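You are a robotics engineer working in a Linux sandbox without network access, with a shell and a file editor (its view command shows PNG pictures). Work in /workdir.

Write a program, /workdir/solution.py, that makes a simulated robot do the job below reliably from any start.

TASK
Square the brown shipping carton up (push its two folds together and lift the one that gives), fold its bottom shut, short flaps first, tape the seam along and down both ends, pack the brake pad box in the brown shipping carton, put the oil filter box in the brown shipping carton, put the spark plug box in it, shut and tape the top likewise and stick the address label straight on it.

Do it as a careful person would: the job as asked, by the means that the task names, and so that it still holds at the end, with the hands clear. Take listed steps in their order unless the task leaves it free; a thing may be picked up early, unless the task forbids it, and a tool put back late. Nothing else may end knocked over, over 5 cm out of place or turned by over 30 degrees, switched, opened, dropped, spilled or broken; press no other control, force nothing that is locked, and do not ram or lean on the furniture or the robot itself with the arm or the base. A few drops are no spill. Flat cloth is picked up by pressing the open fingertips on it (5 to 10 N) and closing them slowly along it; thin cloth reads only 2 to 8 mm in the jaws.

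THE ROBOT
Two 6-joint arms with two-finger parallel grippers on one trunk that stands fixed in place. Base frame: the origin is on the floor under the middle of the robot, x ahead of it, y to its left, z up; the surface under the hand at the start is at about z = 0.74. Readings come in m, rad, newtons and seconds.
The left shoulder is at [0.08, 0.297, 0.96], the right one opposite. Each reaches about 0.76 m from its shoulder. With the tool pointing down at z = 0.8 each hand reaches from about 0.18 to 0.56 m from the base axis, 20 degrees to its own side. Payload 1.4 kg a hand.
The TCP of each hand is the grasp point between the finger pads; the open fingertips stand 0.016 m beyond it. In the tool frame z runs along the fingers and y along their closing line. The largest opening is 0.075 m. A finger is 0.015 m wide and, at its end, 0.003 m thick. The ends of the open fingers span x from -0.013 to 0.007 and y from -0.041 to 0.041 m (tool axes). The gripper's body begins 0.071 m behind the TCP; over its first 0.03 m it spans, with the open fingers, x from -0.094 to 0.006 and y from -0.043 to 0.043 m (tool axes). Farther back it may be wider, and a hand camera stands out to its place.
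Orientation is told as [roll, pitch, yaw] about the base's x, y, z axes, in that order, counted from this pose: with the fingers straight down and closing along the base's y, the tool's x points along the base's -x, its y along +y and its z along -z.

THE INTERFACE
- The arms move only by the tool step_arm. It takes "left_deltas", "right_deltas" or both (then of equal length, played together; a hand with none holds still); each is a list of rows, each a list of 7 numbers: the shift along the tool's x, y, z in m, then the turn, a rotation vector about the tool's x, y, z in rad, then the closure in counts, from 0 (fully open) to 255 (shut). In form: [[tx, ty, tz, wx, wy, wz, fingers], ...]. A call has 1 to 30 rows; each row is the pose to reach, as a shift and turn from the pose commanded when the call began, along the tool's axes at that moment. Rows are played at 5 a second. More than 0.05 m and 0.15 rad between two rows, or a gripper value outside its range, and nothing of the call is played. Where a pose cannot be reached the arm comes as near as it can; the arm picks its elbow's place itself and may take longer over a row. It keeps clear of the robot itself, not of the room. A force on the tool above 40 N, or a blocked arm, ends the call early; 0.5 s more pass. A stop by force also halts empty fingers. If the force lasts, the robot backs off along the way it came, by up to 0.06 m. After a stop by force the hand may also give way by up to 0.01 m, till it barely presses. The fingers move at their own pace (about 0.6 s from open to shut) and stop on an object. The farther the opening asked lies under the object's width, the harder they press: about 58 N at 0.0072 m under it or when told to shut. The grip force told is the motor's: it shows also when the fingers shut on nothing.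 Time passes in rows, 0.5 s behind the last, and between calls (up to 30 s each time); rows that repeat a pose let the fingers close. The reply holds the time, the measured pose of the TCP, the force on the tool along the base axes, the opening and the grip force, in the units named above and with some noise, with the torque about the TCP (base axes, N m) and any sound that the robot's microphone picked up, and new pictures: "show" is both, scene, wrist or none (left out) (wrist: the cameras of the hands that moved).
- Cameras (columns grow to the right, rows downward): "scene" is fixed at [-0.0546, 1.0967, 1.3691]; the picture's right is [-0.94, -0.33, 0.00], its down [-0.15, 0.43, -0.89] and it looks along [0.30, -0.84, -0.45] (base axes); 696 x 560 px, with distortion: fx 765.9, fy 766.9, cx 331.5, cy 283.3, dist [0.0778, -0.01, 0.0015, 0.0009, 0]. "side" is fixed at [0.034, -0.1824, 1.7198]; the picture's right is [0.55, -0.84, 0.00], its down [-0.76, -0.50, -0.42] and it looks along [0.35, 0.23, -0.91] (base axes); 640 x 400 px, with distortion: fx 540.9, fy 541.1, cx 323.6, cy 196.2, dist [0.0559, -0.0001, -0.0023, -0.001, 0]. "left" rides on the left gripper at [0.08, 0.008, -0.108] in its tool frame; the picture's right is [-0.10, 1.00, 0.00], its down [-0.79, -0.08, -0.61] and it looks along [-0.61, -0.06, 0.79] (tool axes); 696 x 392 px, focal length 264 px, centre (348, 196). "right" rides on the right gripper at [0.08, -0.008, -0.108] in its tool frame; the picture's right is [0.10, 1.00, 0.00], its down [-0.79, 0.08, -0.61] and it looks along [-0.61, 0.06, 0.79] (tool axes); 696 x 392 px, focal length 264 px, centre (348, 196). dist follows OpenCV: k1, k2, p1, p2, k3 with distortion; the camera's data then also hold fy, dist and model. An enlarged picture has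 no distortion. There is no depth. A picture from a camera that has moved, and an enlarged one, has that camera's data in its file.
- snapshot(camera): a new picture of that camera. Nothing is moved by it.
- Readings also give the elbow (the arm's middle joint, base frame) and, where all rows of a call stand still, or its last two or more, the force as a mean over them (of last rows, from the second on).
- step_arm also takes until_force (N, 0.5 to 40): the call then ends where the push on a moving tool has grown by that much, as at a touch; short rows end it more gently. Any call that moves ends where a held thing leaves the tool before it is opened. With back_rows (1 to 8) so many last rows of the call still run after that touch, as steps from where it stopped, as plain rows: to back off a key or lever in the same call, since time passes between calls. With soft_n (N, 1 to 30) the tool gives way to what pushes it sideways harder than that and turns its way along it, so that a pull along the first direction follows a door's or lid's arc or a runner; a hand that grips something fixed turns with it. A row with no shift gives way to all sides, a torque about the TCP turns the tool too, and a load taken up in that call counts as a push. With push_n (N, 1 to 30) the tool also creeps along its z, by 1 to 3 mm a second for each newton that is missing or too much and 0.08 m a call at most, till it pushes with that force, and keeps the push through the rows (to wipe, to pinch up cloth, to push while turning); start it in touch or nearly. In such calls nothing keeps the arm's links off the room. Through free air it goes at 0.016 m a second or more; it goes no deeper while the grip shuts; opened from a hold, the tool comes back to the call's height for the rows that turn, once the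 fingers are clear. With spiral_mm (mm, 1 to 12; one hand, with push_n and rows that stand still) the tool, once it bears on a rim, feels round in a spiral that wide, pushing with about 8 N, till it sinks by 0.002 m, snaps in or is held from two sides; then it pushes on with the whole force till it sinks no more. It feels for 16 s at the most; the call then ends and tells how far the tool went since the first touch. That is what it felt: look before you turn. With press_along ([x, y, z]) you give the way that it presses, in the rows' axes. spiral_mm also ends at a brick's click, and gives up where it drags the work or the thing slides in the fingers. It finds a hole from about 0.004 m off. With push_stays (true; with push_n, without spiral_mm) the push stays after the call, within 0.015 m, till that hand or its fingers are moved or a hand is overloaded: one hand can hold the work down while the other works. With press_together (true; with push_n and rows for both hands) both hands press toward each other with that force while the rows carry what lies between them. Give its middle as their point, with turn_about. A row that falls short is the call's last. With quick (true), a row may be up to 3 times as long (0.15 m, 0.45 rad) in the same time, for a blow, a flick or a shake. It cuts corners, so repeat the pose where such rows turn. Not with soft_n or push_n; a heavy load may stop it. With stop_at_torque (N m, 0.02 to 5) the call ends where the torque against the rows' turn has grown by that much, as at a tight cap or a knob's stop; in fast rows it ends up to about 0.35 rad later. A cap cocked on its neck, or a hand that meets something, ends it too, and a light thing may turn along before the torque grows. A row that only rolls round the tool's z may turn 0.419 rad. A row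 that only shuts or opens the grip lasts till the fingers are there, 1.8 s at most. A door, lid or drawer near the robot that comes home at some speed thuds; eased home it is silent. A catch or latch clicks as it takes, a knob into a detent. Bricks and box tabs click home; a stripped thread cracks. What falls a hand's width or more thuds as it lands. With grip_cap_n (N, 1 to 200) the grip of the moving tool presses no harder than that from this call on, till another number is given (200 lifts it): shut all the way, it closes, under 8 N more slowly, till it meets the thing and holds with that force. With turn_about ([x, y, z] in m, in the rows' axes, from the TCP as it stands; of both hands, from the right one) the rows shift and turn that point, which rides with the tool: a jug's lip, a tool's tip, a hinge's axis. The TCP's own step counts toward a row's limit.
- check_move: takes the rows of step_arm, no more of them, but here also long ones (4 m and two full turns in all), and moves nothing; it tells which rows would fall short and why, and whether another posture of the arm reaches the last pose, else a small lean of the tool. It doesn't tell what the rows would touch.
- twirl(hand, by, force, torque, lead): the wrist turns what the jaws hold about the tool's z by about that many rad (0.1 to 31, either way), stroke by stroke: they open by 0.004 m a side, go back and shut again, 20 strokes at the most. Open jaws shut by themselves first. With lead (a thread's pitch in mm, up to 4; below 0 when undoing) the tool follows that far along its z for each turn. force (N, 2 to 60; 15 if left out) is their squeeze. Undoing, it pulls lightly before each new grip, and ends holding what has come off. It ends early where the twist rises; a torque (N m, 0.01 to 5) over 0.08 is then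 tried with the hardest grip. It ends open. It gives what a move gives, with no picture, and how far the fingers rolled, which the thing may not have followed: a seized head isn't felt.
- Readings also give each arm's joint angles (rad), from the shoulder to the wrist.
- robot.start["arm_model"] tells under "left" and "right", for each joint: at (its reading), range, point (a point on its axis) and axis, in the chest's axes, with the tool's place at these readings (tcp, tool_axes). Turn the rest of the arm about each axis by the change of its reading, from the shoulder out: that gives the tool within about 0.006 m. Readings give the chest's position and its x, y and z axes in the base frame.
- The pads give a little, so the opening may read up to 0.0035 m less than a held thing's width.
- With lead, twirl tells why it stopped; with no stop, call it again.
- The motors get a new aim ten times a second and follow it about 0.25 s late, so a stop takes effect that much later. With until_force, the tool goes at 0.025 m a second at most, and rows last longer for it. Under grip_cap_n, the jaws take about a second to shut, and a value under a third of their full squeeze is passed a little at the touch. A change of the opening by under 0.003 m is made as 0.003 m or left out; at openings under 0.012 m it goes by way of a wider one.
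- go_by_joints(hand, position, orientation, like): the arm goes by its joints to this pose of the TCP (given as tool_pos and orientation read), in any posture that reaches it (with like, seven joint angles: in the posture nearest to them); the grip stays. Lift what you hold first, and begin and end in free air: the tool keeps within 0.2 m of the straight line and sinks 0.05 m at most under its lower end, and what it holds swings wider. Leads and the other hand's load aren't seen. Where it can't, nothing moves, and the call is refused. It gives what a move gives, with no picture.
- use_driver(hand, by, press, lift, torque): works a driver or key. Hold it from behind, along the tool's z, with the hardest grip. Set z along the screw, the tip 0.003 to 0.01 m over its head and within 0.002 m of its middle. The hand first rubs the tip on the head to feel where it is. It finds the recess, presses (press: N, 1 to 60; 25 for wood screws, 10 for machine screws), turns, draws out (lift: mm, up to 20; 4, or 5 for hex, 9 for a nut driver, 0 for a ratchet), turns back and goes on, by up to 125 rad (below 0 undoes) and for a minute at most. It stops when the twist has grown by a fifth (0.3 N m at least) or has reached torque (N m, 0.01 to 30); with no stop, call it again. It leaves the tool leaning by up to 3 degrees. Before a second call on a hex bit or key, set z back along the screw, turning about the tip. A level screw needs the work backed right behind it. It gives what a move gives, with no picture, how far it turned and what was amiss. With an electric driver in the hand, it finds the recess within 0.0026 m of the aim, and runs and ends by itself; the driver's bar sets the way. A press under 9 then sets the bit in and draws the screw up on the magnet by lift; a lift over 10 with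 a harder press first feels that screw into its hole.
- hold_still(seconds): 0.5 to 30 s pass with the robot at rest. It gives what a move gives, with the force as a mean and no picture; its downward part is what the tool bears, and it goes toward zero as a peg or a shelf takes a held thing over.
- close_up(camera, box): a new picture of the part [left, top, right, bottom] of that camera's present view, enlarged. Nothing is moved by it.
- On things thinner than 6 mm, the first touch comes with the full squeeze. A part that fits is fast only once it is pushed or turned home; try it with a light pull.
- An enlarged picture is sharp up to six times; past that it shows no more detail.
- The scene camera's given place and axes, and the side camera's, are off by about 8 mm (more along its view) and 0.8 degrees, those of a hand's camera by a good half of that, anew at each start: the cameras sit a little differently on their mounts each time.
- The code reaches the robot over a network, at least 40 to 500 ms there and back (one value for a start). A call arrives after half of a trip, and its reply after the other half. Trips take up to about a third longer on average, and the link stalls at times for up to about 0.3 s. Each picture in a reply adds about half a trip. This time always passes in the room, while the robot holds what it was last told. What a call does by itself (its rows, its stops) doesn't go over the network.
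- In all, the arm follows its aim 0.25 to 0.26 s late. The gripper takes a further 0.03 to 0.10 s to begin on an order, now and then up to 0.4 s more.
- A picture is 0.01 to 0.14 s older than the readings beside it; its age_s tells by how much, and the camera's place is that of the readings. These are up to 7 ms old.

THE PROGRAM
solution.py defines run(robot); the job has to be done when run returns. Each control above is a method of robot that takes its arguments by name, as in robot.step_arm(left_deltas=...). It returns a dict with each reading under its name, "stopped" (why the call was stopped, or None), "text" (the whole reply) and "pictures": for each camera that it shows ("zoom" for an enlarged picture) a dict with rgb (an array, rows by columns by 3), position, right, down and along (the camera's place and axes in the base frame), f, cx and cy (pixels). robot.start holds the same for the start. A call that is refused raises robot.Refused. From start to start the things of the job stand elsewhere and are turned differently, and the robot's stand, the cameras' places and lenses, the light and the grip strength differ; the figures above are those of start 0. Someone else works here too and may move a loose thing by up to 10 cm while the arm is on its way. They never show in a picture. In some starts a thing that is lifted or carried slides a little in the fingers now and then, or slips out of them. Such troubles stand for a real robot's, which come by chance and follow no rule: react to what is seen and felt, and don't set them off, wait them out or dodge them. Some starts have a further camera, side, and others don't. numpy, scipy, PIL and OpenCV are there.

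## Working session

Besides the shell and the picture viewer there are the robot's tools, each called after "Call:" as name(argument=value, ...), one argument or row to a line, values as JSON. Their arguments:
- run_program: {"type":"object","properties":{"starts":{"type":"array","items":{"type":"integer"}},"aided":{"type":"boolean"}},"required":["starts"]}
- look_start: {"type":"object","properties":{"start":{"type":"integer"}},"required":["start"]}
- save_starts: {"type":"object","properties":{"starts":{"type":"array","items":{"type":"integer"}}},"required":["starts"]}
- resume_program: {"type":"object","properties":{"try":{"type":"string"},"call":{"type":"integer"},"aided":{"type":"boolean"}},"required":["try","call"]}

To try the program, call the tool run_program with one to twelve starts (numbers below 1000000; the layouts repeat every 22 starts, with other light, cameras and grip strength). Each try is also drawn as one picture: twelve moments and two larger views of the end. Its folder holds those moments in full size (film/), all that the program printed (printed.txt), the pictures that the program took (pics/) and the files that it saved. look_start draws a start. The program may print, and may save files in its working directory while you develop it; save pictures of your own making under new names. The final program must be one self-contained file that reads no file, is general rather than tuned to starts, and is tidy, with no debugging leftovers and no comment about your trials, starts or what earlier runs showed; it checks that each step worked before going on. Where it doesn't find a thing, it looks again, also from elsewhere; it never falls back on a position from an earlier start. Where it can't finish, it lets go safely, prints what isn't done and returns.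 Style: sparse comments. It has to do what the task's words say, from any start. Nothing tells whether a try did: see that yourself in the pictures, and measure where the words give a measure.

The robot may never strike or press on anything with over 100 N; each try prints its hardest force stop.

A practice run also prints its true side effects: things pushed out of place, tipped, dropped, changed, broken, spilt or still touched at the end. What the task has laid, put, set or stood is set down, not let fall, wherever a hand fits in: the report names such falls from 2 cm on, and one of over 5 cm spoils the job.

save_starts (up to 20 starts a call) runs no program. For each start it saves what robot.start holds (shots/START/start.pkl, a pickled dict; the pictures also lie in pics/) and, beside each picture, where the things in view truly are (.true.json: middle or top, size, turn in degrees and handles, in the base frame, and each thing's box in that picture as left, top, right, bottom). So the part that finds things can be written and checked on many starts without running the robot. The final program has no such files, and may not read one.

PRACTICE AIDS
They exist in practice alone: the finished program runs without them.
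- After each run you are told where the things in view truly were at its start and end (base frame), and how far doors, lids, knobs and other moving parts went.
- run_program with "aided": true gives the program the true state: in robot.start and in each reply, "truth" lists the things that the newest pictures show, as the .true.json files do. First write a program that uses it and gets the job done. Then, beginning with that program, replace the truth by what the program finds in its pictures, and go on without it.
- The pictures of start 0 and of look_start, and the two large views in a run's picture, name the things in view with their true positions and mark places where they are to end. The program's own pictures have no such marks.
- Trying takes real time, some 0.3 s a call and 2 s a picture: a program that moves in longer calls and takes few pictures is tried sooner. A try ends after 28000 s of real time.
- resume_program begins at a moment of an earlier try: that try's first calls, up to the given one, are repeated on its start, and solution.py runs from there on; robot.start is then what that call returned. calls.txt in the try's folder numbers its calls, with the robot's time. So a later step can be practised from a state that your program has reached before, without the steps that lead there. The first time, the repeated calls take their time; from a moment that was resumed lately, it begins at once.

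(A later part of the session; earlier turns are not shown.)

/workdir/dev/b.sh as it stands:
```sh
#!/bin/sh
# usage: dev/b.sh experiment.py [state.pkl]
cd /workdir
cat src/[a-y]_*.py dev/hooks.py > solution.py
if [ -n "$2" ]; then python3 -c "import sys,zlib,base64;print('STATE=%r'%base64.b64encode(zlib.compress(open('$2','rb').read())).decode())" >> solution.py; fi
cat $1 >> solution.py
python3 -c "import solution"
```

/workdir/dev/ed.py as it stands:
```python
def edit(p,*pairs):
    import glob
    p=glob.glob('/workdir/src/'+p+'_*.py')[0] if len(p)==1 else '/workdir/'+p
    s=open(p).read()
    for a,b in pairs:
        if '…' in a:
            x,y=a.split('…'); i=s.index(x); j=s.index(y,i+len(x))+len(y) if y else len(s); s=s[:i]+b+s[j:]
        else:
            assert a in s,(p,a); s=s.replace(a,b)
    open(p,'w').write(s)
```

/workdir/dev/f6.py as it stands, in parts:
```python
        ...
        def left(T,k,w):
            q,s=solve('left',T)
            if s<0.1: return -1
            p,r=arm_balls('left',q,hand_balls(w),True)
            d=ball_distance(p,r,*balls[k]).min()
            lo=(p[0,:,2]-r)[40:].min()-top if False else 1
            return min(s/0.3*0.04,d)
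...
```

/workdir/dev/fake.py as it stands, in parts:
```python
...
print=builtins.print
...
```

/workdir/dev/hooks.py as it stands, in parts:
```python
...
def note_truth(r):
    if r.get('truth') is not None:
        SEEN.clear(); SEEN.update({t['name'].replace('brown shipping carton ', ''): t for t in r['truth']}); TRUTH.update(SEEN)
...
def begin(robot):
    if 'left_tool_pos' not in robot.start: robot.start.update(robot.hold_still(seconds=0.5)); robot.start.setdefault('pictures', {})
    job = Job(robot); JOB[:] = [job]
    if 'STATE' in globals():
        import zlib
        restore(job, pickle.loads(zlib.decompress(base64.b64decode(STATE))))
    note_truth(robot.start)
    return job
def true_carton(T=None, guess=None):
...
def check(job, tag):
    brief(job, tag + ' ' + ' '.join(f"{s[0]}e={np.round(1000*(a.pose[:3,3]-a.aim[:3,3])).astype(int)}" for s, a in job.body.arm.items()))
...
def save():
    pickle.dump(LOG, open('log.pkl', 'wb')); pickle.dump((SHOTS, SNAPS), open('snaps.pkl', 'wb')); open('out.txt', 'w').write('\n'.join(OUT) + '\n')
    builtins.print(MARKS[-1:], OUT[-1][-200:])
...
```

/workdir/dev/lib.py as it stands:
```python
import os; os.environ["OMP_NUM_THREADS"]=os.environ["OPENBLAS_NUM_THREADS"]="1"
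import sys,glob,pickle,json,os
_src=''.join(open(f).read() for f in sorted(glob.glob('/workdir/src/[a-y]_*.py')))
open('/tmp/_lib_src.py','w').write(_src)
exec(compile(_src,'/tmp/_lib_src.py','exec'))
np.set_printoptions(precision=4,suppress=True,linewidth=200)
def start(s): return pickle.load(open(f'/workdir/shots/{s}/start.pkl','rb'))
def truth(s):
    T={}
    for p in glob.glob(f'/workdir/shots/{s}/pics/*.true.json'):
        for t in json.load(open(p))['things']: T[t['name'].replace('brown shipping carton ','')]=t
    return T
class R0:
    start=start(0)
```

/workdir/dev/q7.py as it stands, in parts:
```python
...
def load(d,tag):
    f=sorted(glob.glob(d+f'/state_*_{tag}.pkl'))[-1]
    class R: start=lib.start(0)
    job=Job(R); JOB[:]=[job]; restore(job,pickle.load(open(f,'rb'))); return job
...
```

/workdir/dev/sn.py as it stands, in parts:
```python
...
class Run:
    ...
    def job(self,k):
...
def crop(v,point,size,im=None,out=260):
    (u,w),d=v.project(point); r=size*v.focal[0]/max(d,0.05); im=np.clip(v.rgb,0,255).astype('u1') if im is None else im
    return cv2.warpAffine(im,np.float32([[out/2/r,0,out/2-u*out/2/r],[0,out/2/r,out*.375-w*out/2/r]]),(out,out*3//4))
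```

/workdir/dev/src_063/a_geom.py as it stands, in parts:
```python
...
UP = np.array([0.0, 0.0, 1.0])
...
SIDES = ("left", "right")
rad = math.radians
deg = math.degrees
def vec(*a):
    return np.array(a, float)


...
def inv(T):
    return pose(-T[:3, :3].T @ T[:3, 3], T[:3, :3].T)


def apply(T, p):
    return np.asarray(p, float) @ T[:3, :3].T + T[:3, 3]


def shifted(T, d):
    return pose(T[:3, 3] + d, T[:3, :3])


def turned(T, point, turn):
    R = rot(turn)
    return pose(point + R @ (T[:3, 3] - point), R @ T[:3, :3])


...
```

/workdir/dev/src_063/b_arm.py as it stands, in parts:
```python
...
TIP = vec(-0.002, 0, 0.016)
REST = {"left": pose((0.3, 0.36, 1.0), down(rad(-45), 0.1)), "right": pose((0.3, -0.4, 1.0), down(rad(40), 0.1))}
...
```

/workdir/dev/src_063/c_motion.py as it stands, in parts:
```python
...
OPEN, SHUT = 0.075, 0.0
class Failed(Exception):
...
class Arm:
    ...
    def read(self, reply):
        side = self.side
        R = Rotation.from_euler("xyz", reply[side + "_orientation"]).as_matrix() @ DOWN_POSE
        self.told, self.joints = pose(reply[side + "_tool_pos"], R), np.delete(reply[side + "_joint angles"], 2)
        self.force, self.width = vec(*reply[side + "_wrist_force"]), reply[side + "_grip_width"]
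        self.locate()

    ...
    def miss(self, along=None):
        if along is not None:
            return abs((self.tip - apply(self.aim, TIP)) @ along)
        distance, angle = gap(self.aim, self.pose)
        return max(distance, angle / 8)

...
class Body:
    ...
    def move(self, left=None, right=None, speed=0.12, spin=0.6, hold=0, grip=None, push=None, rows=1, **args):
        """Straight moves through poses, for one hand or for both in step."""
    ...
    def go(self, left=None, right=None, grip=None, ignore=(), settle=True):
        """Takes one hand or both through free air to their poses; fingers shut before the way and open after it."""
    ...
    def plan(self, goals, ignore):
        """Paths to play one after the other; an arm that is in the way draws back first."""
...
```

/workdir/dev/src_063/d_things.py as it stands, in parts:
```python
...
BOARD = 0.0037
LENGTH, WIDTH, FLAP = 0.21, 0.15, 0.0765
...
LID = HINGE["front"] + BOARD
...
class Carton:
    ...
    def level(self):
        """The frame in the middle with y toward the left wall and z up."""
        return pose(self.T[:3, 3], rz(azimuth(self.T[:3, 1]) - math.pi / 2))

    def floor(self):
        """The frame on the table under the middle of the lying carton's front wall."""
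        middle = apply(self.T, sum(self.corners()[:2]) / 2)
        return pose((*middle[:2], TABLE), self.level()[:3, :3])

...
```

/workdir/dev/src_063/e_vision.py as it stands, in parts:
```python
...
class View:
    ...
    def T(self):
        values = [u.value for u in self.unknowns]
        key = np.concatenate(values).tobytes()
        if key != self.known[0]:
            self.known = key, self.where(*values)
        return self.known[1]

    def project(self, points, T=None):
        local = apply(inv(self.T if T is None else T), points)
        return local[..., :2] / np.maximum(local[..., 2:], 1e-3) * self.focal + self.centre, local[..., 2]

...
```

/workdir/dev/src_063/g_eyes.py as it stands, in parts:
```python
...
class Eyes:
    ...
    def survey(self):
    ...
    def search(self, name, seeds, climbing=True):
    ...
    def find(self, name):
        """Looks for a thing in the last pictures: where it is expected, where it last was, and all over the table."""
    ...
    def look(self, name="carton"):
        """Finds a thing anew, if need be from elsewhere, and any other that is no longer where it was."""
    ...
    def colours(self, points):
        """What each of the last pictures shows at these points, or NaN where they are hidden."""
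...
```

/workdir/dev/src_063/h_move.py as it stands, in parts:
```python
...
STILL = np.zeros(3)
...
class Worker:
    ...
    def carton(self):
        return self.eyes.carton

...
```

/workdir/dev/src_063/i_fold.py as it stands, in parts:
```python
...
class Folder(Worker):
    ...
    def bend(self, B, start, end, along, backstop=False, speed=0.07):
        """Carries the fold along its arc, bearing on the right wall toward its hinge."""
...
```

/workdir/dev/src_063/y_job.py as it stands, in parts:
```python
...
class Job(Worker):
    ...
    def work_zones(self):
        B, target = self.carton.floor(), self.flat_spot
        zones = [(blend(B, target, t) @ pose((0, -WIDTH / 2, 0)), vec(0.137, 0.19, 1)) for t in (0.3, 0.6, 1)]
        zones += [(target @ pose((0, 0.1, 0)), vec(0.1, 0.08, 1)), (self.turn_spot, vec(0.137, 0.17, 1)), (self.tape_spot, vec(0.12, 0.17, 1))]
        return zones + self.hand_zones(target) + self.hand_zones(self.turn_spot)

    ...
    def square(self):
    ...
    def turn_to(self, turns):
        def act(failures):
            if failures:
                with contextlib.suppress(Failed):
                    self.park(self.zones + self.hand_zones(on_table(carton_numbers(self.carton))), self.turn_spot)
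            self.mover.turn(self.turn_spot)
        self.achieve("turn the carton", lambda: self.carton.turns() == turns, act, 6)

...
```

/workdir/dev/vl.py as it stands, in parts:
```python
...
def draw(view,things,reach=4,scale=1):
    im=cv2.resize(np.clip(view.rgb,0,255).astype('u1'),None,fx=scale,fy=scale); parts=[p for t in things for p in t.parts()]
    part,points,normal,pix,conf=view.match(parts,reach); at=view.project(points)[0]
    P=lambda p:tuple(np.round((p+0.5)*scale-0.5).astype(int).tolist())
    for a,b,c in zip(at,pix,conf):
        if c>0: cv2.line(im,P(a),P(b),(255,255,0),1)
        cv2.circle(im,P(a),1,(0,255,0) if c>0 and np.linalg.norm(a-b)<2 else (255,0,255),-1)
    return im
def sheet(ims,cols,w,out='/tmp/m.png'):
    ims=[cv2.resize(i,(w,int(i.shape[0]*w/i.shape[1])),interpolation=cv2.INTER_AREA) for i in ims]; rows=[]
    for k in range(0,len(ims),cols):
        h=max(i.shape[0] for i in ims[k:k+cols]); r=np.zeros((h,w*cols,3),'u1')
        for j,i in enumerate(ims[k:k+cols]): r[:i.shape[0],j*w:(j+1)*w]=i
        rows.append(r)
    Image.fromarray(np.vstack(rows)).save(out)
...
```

```bash
cd /workdir && sed -n 1,32p src/i_fold.py; grep -h " upright \| half \| bent " runs/06[23]_*/out.txt | sed 's/le=\[[^]]*\] //; s/c=.*FR/FR/' | paste - - - | cut -c1-200; grep -h " free " runs/06[23]_*/out.txt | grep -o "th=[0-9]*" | tr '\n' ' '
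```

```text
# ---------------------------------------------------------------- squaring and folding

class Folder(Worker):
    @staticmethod
    def on_fold(B, angle):
        """The right hand with its fingertips on the fold between the right and back walls, at this wall angle."""
        R = rx(rad(np.interp(deg(angle), (0, 90, 150), (28, 35, 15)))) @ down(0, rad(15))
        return B @ tip_at(vec(0, -LENGTH / 2 - WIDTH * math.cos(angle), BOARD + WIDTH * math.sin(angle)), R, TIP + (0, 0.003, 0))

    @staticmethod
    def backstop(B):
        return B @ tip_at(vec(0, LENGTH / 2 + 0.014, 0), rx(rad(-28)) @ down(0, rad(15)))

    def bend(self, B, start, end, along, backstop=False, speed=0.07):
        """Carries the fold along its arc, bearing on the right wall toward its hinge."""
        wall = B[:3, :3] @ vec(0, -math.cos(end), math.sin(end))
        across = B[:3, :3] @ vec(0, math.sin(end), math.cos(end))
        push = {"right": -along * wall + (3.5 * min(1.0, end) if end > start else 0) * across}
        if backstop:
            push["left"] = -0.8 * (push["right"] @ B[:3, 1]) * B[:3, 1] - 3 * UP
        angles = np.linspace(start, end, 2 + int(abs(end - start) / 0.15))[1:]
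        return self.body.move(right=[self.on_fold(B, a) for a in angles], push=push, speed=speed)

    def open_carton(self, height):
        """Pushes the two folds together and lifts the right one; returns the floor frame if the walls came upright."""
        body, B = self.body, self.carton.floor()
        y, stop = B[:3, 1], self.backstop(B)
        flat = self.carton.angle < rad(6)
        start = rad(2) if flat else self.carton.angle
        inward = y * math.cos(start) - UP * math.sin(start)
#178 upright re=[-12 -11 -32]: th=50  FR=[0 0 2]	#179 half re=[-18 -23 -36]: th=48  FR=[-6 -4  0]	#181 bent re=[-15 -26 -24]: th=37  FR=[-4 -3  1]
#227 upright re=[-2  6  2]: th=98  FR=[-3 -3 11]	#228 half re=[-8  8  0]: th=118  FR=[-4  1  8]	#230 bent re=[ -7 -20  13]: th=135  FR=[-6 -7 14]
#169 upright re=[-13 -13 -36]: th=45  FR=[0 0 2]	#170 half re=[-21 -29 -40]: th=38  FR=[-4 -4  0]	#172 bent re=[-12 -28 -29]: th=26  FR=[-4 -5  0]
#219 upright re=[-22 -16 -38]: th=50  FR=[ 1 -1  1]	#220 half re=[-26 -29 -39]: th=43  FR=[-5 -4  0]	#222 bent re=[-16 -26 -27]: th=35  FR=[-5 -5  0]
#266 upright re=[-5  9  2]: th=100  FR=[-3 -2 10]	#267 half re=[-7  9 -1]: th=119  FR=[-3  0  9]	#269 bent re=[ -3 -16  13]: th=135  FR=[-4 -7 16]
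#201 upright re=[-8 17  2]: th=102  FR=[-4  0 10]	#202 half re=[-8 16 -4]: th=123  FR=[-3  0  9]	#204 bent re=[-13 -24 -10]: th=135  FR=[-5 -7  9]
#154 upright re=[-6 13  3]: th=100  FR=[-3 -1 10]	#155 half re=[-5 11  0]: th=119  FR=[-3 -1  8]	#157 bent re=[-13 -28 -22]: th=135  FR=[-6 -8  3]
#185 upright re=[-3 12  4]: th=101  FR=[-2 -2 10]	#186 half re=[-5 12  0]: th=121  FR=[-3 -1  7]	#188 bent re=[ -3 -20  17]: th=135  FR=[-6 -9 12]
#264 upright re=[-11  12   1]: th=102  FR=[-2 -2 10]	#265 half re=[-11  11  -3]: th=121  FR=[-2 -1  8]	#267 bent re=[ -7 -28 -17]: th=135  FR=[ -4 -10   5]
#192 upright re=[-9 15  3]: th=102  FR=[-2  0 11]	#193 half re=[-4 14  0]: th=121  FR=[-2  1  8]	#195 bent re=[-14 -25 -17]: th=135  FR=[-4 -6  5]
#152 upright re=[-5 10  4]: th=100  FR=[-3 -1 10]	#153 half re=[-7 10  1]: th=119  FR=[-3  0  8]	#155 bent re=[-13 -28 -19]: th=135  FR=[-5 -5  5]
#229 upright re=[-14  -9 -41]: th=42  FR=[1 0 1]	#230 half re=[-23 -24 -41]: th=37  FR=[-7 -3  0]	#232 bent re=[-12 -26 -27]: th=27  FR=[-8 -6  0]
#359 upright re=[-4  8  4]: th=99  FR=[-2  0  9]	#360 half re=[-7 10 -1]: th=120  FR=[-6  1  8]	#362 bent re=[  1 -19  16]: th=135  FR=[-7 -7 13]
#178 upright re=[-4 11  2]: th=101  FR=[-3 -2 11]	#179 half re=[-6 10 -1]: th=120  FR=[-3  1  8]	#181 bent re=[-12 -28 -20]: th=135  FR=[-6 -6  4]
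#171 upright re=[-4 11  1]: th=101  FR=[-3 -2 10]	#172 half re=[-8 10 -1]: th=119  FR=[-2  0  8]	#174 bent re=[-15 -29 -24]: th=135  FR=[-5 -6  2]
#179 upright re=[-15 -15 -36]: th=44  FR=[ 0 -1  2]	#180 half re=[-26 -28 -40]: th=37  FR=[-4 -3  0]	#182 bent re=[-16 -26 -29]: th=28  FR=[-5 -5  1]
#254 upright re=[-1 10  1]: th=100  FR=[-4 -2 10]	#255 half re=[-4 10 -2]: th=119  FR=[-3  1  8]	#257 bent re=[ -3 -18  13]: th=135  FR=[-5 -8 16]
#144 upright re=[-2  9  3]: th=99  FR=[-2 -1 11]	#145 half re=[-2 11  0]: th=119  FR=[-3  1  9]	#147 bent re=[ -9 -24 -13]: th=135  FR=[-5 -6  7]
#176 upright re=[-7 13  3]: th=102  FR=[-3 -2 10]	#177 half re=[-6 13 -2]: th=121  FR=[-3  0  7]	#179 bent re=[ -2 -25 -13]: th=135  FR=[-6 -8  6]
#208 upright re=[-5 15  3]: th=102  FR=[-3 -1 11]	#209 half re=[-8 16  0]: th=121  FR=[-2  1  8]	#211 bent re=[-15 -23 -17]: th=135  FR=[-4 -7  5]
#147 upright re=[-2 11  5]: th=100  FR=[-2 -1 11]	#148 half re=[-3 10  1]: th=119  FR=[-3  1  8]	#150 bent re=[-12 -30 -23]: th=135  FR=[-4 -6  3]
#178 upright re=[-3 11  3]: th=101  FR=[-3 -3 10]	#179 half re=[-5 11  1]: th=120  FR=[-4 -1  8]	#159 upright re=[-15 -14 -33]: th=49  FR=[ 1 -2  2]
#160 half re=[-23 -24 -37]: th=43  FR=[-5 -2  0]	#162 bent re=[-19 -28 -25]: th=32  FR=[-5 -6  2]	#225 upright re=[-3  7  2]: th=99  FR=[-4  0 12]
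#226 half re=[-4  8 -1]: th=119  FR=[-3  1  8]	#228 bent re=[ -9 -26  -9]: th=135  FR=[-5 -6  8]	#158 upright re=[-7 16  2]: th=101  FR=[-3 -2 12]
#159 half re=[-7 13 -1]: th=120  FR=[-4  0  7]	#161 bent re=[-11 -24 -16]: th=135  FR=[-6 -7  5]	#209 upright re=[-15 -14 -42]: th=34  FR=[ 1 -1  1]
#210 half re=[-21 -26 -43]: th=34  FR=[-5 -3  0]	#212 bent re=[-16 -25 -31]: th=25  FR=[-5 -4  0]	#317 upright re=[-4  5  2]: th=98  FR=[-4 -2 10]
#318 half re=[-7  6  1]: th=118  FR=[-4  0  8]	#320 bent re=[ -1 -25  14]: th=135  FR=[-5 -8 13]	#188 upright re=[-3 14  4]: th=102  FR=[-2 -1 10]
#189 half re=[-1 14 -1]: th=121  FR=[-3  0  8]	#191 bent re=[ -5 -29 -20]: th=135  FR=[-4 -8  5]	#131 upright re=[-8 16  4]: th=102  FR=[-3 -1 11]
#132 half re=[-8 15  0]: th=121  FR=[-3  1  8]	#134 bent re=[-13 -26 -18]: th=135  FR=[-5 -7  5]	#140 upright re=[-6 10  4]: th=100  FR=[-2 -2 11]
#141 half re=[-4 12  1]: th=120  FR=[-2  1  8]	#143 bent re=[-14 -31 -23]: th=135  FR=[-4 -6  4]	#252 upright re=[-6  9  1]: th=99  FR=[-4 -2 11]
#253 half re=[-8  9 -2]: th=118  FR=[-5  0  9]	#255 bent re=[ -5 -22  13]: th=135  FR=[-6 -6 12]	
th=37 th=88 th=26 th=35 th=89 th=87 th=84 th=89 th=86 th=84 th=84 th=26 th=87 th=85 th=84 th=28 th=89 th=84 th=86 th=85 th=84 th=32 th=85 th=85 th=24 th=89 th=86 th=86 th=83 th=90 
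```

```bash
cd /workdir/dev && cat > q12.py <<'E'
from fake import *
import re
for d in sys.argv[1:]:
    out=open(f'../runs/{d}/out.txt').read(); n=int(re.search(r'#(\d+) upright',out)[1]); print(d)
    c=None
    for l in pickle.load(open(f'../runs/{d}/log.pkl','rb')):
        note_truth(l['r'])
        if n-4<=l['n']<=n+1:
            c=true_carton(guess=c); B=c.floor(); r=l['r']
            if l['n']==n-4: B0=B
            f=lambda p:(1000*apply(inv(B),p)).round().astype(int)
            fold=vec(0,-LENGTH/2-WIDTH*math.cos(c.angle),BOARD+WIDTH*math.sin(c.angle))
            print(' ',l['n'],f"t={r['clock']:.1f} th={deg(c.angle):.0f} tilt={deg(math.asin(c.T[2,1])):.1f} floor",(1000*apply(inv(B0),B[:3,3])).round(),'Ltip',f(apply(l['pose']['left'],TIP)),'Rtip-fold',f(apply(l['pose']['right'],TIP))-(1000*fold).round(),'FL',r['left_wrist_force'],'FR',r['right_wrist_force'],re.findall('heard: .*',r['text']))
E
python3 q12.py 063_start67 063_start69 062_start17 063_start68 063_start73
```

```text
063_start67
  155 t=244.8 th=44 tilt=0.1 floor [0. 0. 0.] Ltip [ -9 106   1] Rtip-fold [-1. -1. -1.] FL [-1.4, 10.1, 4.2] FR [-0.9, -11.9, 4.2] []
  156 t=246.0 th=56 tilt=0.2 floor [-0. -1.  0.] Ltip [ -8 107   1] Rtip-fold [-1. -2. -1.] FL [-1.0, 6.9, 3.7] FR [0.3, -8.6, 6.5] []
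  157 t=247.2 th=59 tilt=0.3 floor [-0.  0.  0.] Ltip [ -8 106   1] Rtip-fold [-2. -3. -1.] FL [0.7, 6.7, 6.4] FR [0.9, -8.0, 6.8] []
  158 t=250.1 th=92 tilt=0.6 floor [-2. -1.  0.] Ltip [ -8 107   1] Rtip-fold [-10.  -6. -37.] FL [-0.1, 0.4, 4.7] FR [0.1, -2.2, 1.6] []
  159 t=252.2 th=49 tilt=0.1 floor [-3. 98.  0.] Ltip [ -9 176 164] Rtip-fold [ 0. -2. -2.] FL [1.0, -0.7, -1.9] FR [0.8, -1.5, 1.8] ['heard: thud']
  160 t=254.2 th=43 tilt=-0.0 floor [ -1. 140.   0.] Ltip [-22 133 163] Rtip-fold [-5.  1. -7.] FL [0.4, -0.7, -2.5] FR [-4.9, -1.9, -0.2] []
063_start69
  205 t=284.2 th=43 tilt=0.2 floor [ 0. -0.  0.] Ltip [ -7 105   2] Rtip-fold [-1.  1. -2.] FL [-0.1, 8.9, 2.7] FR [0.2, -12.7, 5.0] []
  206 t=285.3 th=55 tilt=0.3 floor [ 0. -0.  0.] Ltip [ -6 107   2] Rtip-fold [-1.  0. -3.] FL [1.0, 7.6, 3.4] FR [-1.9, -9.5, 7.4] []
  207 t=286.4 th=59 tilt=0.4 floor [0. 0. 0.] Ltip [ -7 107   1] Rtip-fold [-1. -1. -3.] FL [0.1, 7.8, 6.6] FR [-1.4, -10.0, 7.0] []
  208 t=289.2 th=91 tilt=0.7 floor [ 1. -0.  0.] Ltip [ -7 108   1] Rtip-fold [ -6.  -3. -47.] FL [-0.5, 2.7, 6.3] FR [0.8, -1.5, 0.7] []
  209 t=291.5 th=34 tilt=7.5 floor [ -8. 119.   0.] Ltip [ -2 157 163] Rtip-fold [-5.  3. 18.] FL [0.3, -0.8, -2.3] FR [1.0, -0.7, 1.0] []
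  210 t=293.6 th=34 tilt=7.5 floor [ -8. 119.   0.] Ltip [ -4 157 163] Rtip-fold [-14.  36.   5.] FL [-0.4, -1.0, -3.1] FR [-5.2, -3.1, 0.2] []
062_start17
  174 t=220.3 th=47 tilt=0.1 floor [0. 0. 0.] Ltip [-10 106   1] Rtip-fold [ 1.  1. -1.] FL [0.3, 8.5, 2.2] FR [0.0, -9.6, 5.1] []
  175 t=221.3 th=61 tilt=0.4 floor [ 0. -0.  0.] Ltip [ -9 106   1] Rtip-fold [ 1. -1. -1.] FL [-1.5, 7.1, 2.7] FR [-0.3, -8.0, 6.3] []
  176 t=222.3 th=63 tilt=0.3 floor [-0.  1.  0.] Ltip [ -9 106   1] Rtip-fold [ 1. -2. -1.] FL [0.5, 5.9, 5.4] FR [-0.6, -7.6, 5.3] []
  177 t=224.9 th=98 tilt=0.6 floor [-1.  0.  0.] Ltip [ -9 107   1] Rtip-fold [ -4.  -7. -21.] FL [-2.7, 3.3, 6.7] FR [1.6, -1.3, 2.4] []
  178 t=226.9 th=50 tilt=0.1 floor [-3. 99.  0.] Ltip [-10 178 163] Rtip-fold [ 4.  0. -2.] FL [-0.2, 0.3, -2.0] FR [0.3, -0.1, 2.4] ['heard: thud']
  179 t=228.7 th=48 tilt=-0.1 floor [ -7. 131.   0.] Ltip [-11 145 162] Rtip-fold [ -2.   3. -16.] FL [1.4, -0.9, -2.2] FR [-5.5, -3.8, 0.5] []
063_start68
  154 t=227.4 th=48 tilt=0.1 floor [0. 0. 0.] Ltip [ -6 105   3] Rtip-fold [-2.  3.  0.] FL [-0.3, 8.9, 3.4] FR [1.1, -10.9, 5.2] []
  155 t=228.7 th=63 tilt=0.3 floor [ 0. -1.  0.] Ltip [ -6 106   2] Rtip-fold [-2.  2.  0.] FL [0.8, 6.3, 2.5] FR [0.2, -7.6, 6.8] []
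  156 t=229.8 th=63 tilt=0.5 floor [0. 0. 0.] Ltip [ -5 106   3] Rtip-fold [-3.  1.  0.] FL [0.1, 6.3, 6.4] FR [-0.2, -7.5, 6.6] []
  157 t=232.1 th=102 tilt=0.9 floor [ 0. -0.  0.] Ltip [ -5 107   2] Rtip-fold [-3. -2.  1.] FL [0.8, 2.2, 6.2] FR [-3.2, -1.3, 10.3] []
  158 t=234.2 th=101 tilt=-0.0 floor [-0. -0.  0.] Ltip [  4 277 164] Rtip-fold [-3.  1.  1.] FL [0.1, 0.3, -2.4] FR [-3.2, -1.6, 11.5] []
  159 t=236.2 th=120 tilt=-0.1 floor [-0. -1.  0.] Ltip [ -4 277 163] Rtip-fold [-4. -2.  2.] FL [2.5, 1.1, -1.4] FR [-3.8, 0.1, 7.4] []
063_start73
  127 t=210.9 th=44 tilt=0.2 floor [0. 0. 0.] Ltip [-10 106   3] Rtip-fold [-14.   1.   1.] FL [0.4, 8.9, 3.5] FR [-0.1, -12.0, 4.2] []
  128 t=212.1 th=57 tilt=0.2 floor [ 0. -1.  0.] Ltip [-10 107   3] Rtip-fold [-14.   1.   1.] FL [1.0, 7.9, 2.4] FR [-1.6, -9.6, 7.4] []
  129 t=213.5 th=58 tilt=0.2 floor [0. 0. 0.] Ltip [-10 106   3] Rtip-fold [-15.   1.   0.] FL [-3.9, 6.0, 6.6] FR [-1.2, -9.8, 7.3] []
  130 t=216.5 th=103 tilt=1.2 floor [ 1. -0.  0.] Ltip [-10 107   4] Rtip-fold [-15.  -4.   3.] FL [-2.7, 2.8, 5.9] FR [-3.3, -1.5, 10.5] []
  131 t=218.7 th=102 tilt=0.1 floor [ 0. -0.  0.] Ltip [  4 279 158] Rtip-fold [-14.  -1.   3.] FL [-2.4, -2.4, -1.7] FR [-3.1, -1.3, 11.3] []
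  132 t=220.7 th=121 tilt=-0.0 floor [ 0. -0.  0.] Ltip [ -2 277 158] Rtip-fold [-14.  -1.   5.] FL [-2.8, -2.4, -1.4] FR [-3.4, 0.6, 8.2] []
```

```bash
cd /workdir/dev && sed -n '333p;383p;431p' ../runs/063_start66/out.txt; cat v2.py | head -30
```

```text
see 68 #688 carton 0.63 -1 0 0 0 0 0 0 0 0 0 0 0 0 1s
see 76 #779 carton 0.67 -1 0 0 0 0 0 0 0 0 0 0 0 0 1s
see 84 #869 carton 0.77 -1 -1 0 0 0 0 0 0 0 0 0 0 0 2s
"""Shows finds: python3 v2.py 053_start9:31 ..."""
from sn import *
ims=[]
for a in sys.argv[1:]:
    name,k=a.split(':'); R=Run(name); k=int(k); e=R.job(k).eyes; what,true=R.snaps[k]['finds'][0]; e.find(what); things=e.others(None); t=e.things[what]
    ims+=[crop(v,e.pose(what)[:3,3]+0.03*UP,0.22,draw(v,things),out=340) for v in e.views]
    if true is not None:
        screens=[np.minimum(v.cover,v.render([p for o in e.others(what) for p in o.parts()])[1]) for v in e.views]
        print(a,[[round(float(v.overlap(t.parts(x),s))) for v,s in zip(e.views,screens)] for x in (t.value,true)])
sheet(ims,4,340)
```

```bash
cd /workdir/dev && cat > /tmp/t1.py <<'E'
from sn import *
R=Run('063_start66'); ims=[]
for k in (68,76):
    e=R.job(k).eyes; e.find('carton'); L=e.carton.level()
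    way = [(sign * (LENGTH / 2 + BOARD), LID - 0.02) for sign in (-1, 1)] + [(along, LID) for along in np.linspace(-0.09, 0.09, 5)]
    P = apply(L,[[(across, *spot) for across in (-0.008, 0, 0.008, -0.05, -0.042, 0.042, 0.05)] for spot in way])
    C=e.colours(P); print((100*C[:,5,:,0]).round())
    for v,c in zip(e.views,C):
        im=draw(v,[])
        s=im.shape[1]/v.size[0]
        for p,m in zip(v.project(P.reshape(-1,3))[0],c.mask[...,0].ravel()):
            if not m: cv2.circle(im,tuple(int(x*s) for x in p),1,(0,255,0),-1)
        ims.append(crop(v,L[:3,3]+0.03*UP,0.2,im,out=380))
sheet(ims,3,380)
E
python3 - < /tmp/t1.py
```

```text
[[-- -- -- -- -- 15.0 14.0]
 [13.0 13.0 15.0 -- -- 15.0 15.0]
 [-- -- -- 15.0 6.0 15.0 15.0]]Traceback (most recent call last):
  File "<stdin>", line 9, in <module>
  File "/workdir/dev/vl.py", line 8, in draw
    part,points,normal,pix,conf=view.match(parts,reach); at=view.project(points)[0]
                                ~~~~~~~~~~^^^^^^^^^^^^^
  File "/tmp/_lib_src.py", line 954, in match
    part, points, normal, inner, outer = self.outline(parts, step)
                                         ~~~~~~~~~~~~^^^^^^^^^^^^^
  File "/tmp/_lib_src.py", line 935, in outline
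    rows = np.vstack(rows)
    return _nx.concatenate(arrs, 0, dtype=dtype, casting=casting)
           ~~~~~~~~~~~~~~~^^^^^^^^^^^^^^^^^^^^^^^^^^^^^^^^^^^^^^^
ValueError: need at least one array to concatenate
```

View /tmp/m.png

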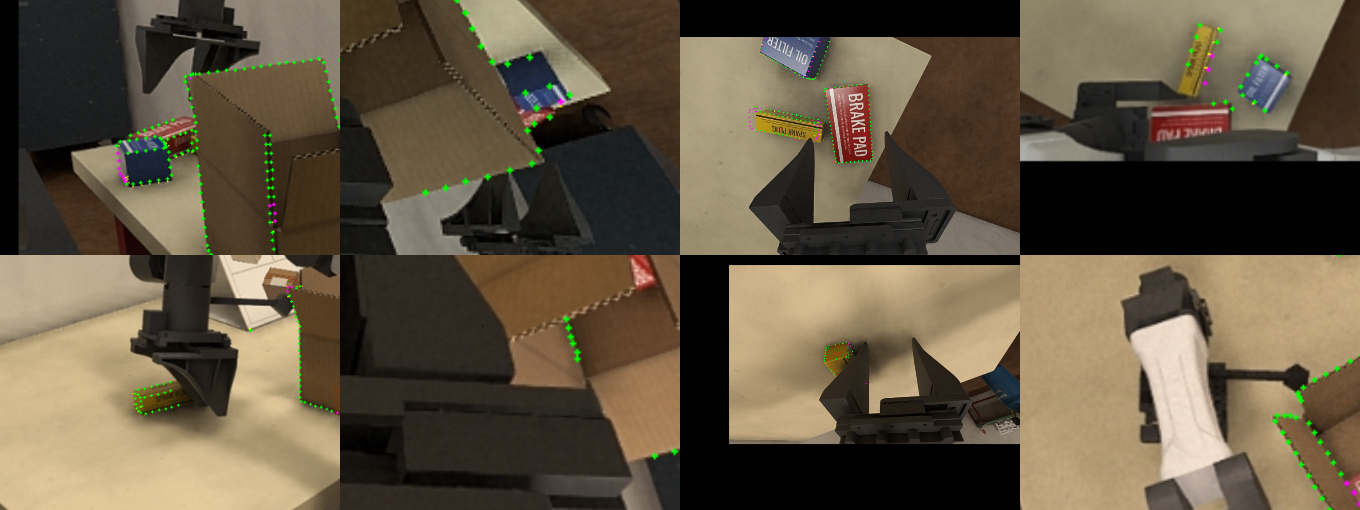

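```bash
cd /workdir/dev && sed -i "s/draw(v,\[\])/draw(v,[e.things['feeder']])/" /tmp/t1.py && python3 - < /tmp/t1.py
```

```text
[[-- -- -- -- -- 15.0 14.0]
 [13.0 13.0 15.0 -- -- 15.0 15.0]
 [-- -- -- 15.0 6.0 15.0 15.0]]
[[-- -- -- -- -- 14.0 15.0]
 [13.0 13.0 15.0 -- -- 14.0 15.0]
 [-- -- -- 15.0 4.0 15.0 15.0]]
```

View /tmp/m.png

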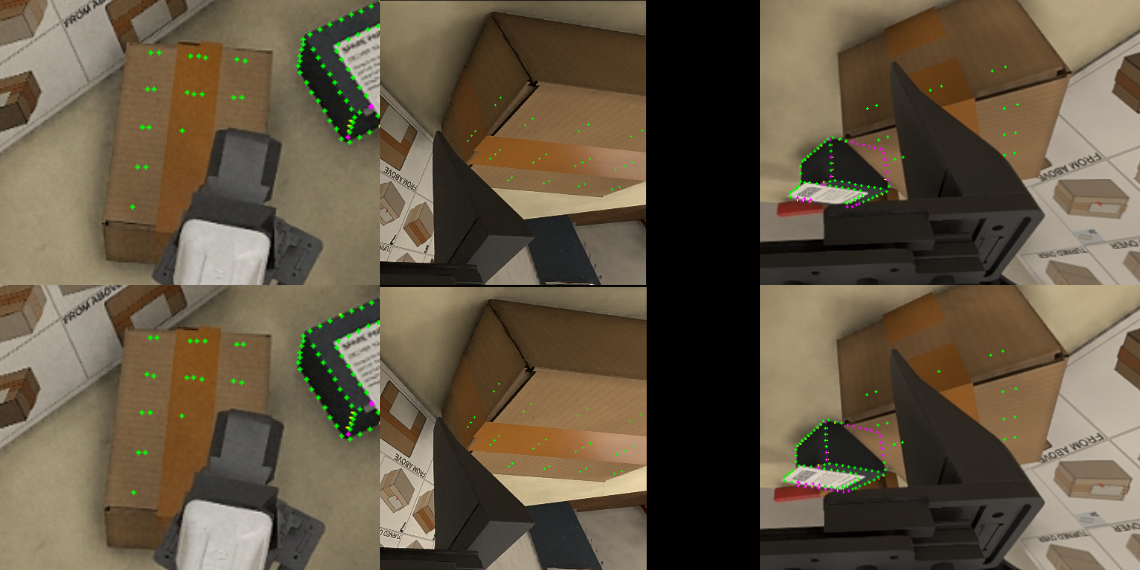

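```bash
cd /workdir/dev && cat > /tmp/e1.py <<'E'
from ed import edit
edit('j',
('        body.go(**goals, grip=dict.fromkeys(SIDES, OPEN), settle=False)…all the way")\n',
'''        way = [(sign * (LENGTH / 2 + BOARD), LID - 0.02) for sign in (-1, 1)] + [(along, LID) for along in np.linspace(-0.09, 0.09, 5)]
        points = [[(across, *spot) for across in (-0.008, 0, 0.008, -0.05, -0.042, 0.042, 0.05)] for spot in way]
        redder = np.ma.masked_all(len(way))
        for poses in (goals, REST):
            body.go(**poses, grip=dict.fromkeys(SIDES, OPEN), settle=False)
            self.eyes.look()
            red = self.eyes.colours(apply(self.carton.level(), points))[..., 0]
            redder = np.ma.vstack([redder, np.ma.median(red[..., :3], -1) - np.ma.median(red[..., 3:], -1)]).max(0)
            print('redder', (100 * redder).round())  # dev
            if redder.filled(0).min() > 0.04:
                return
        if redder.filled(1).min() < 0.04:
            raise Failed("the tape does not run all the way")
'''))
edit('i',
('        opened = angle > rad(55)…            return B\n','''        if angle > rad(55) and abs(reach) < 0.022:
            aslant = turned(body.left.aim, body.left.tip, -rad(9) * B[:3, 0])
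            body.move(left=aslant)
            self.bend(B, angle, rad(97), 11, True)
            self.check('raised')
            if body.right.miss(UP) < 0.012:
                body.move(left=[shifted(aslant, 0.02 * y + 0.02 * UP), shifted(stop, 0.17 * y + 0.16 * UP)], push={"left": STILL}, speed=0.2)
                return B
'''),
('''        self.check('upright')
''','''        self.check('upright')
        if body.right.miss(UP) > 0.015:
            raise Failed("the fingers have slipped off the fold")
'''))
E
python3 - < /tmp/e1.py; cd ..; for d in runs/06[23]_*; do grep -q "upright.*th=[345]" $d/out.txt && echo $d $(grep -m1 "MARK.*slide" $d/out.txt); done; cat > dev/x22.py <<'E'
def run(robot):
    job = begin(robot)
    try:
        job.square(); job.turn_to(1)
    except Exception: print(traceback.format_exc())
    finally: save()
E
sh dev/b.sh dev/x22.py runs/063_start67/state_02_slide.pkl
```

```text
runs/062_start17 MARK 02_slide 152 t 191.5
runs/062_start18 MARK 02_slide 140 t 180.6
runs/062_start55 MARK 02_slide 197 t 256.7
runs/062_start64 MARK 02_slide 151 t 205.5
runs/063_start67 MARK 02_slide 134 t 212.1
runs/063_start69 MARK 02_slide 172 t 240.5
```

```bash
cd /workdir && cat > dev/x22.py <<'E'
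def run(robot):
    job = begin(robot)
    try:
        job.eyes.survey(); job.plan(); job.zones = job.work_zones(); job.square()
    except Exception: print(traceback.format_exc())
    finally: save()
E
sh dev/b.sh dev/x22.py
```

```text
(no output)
```

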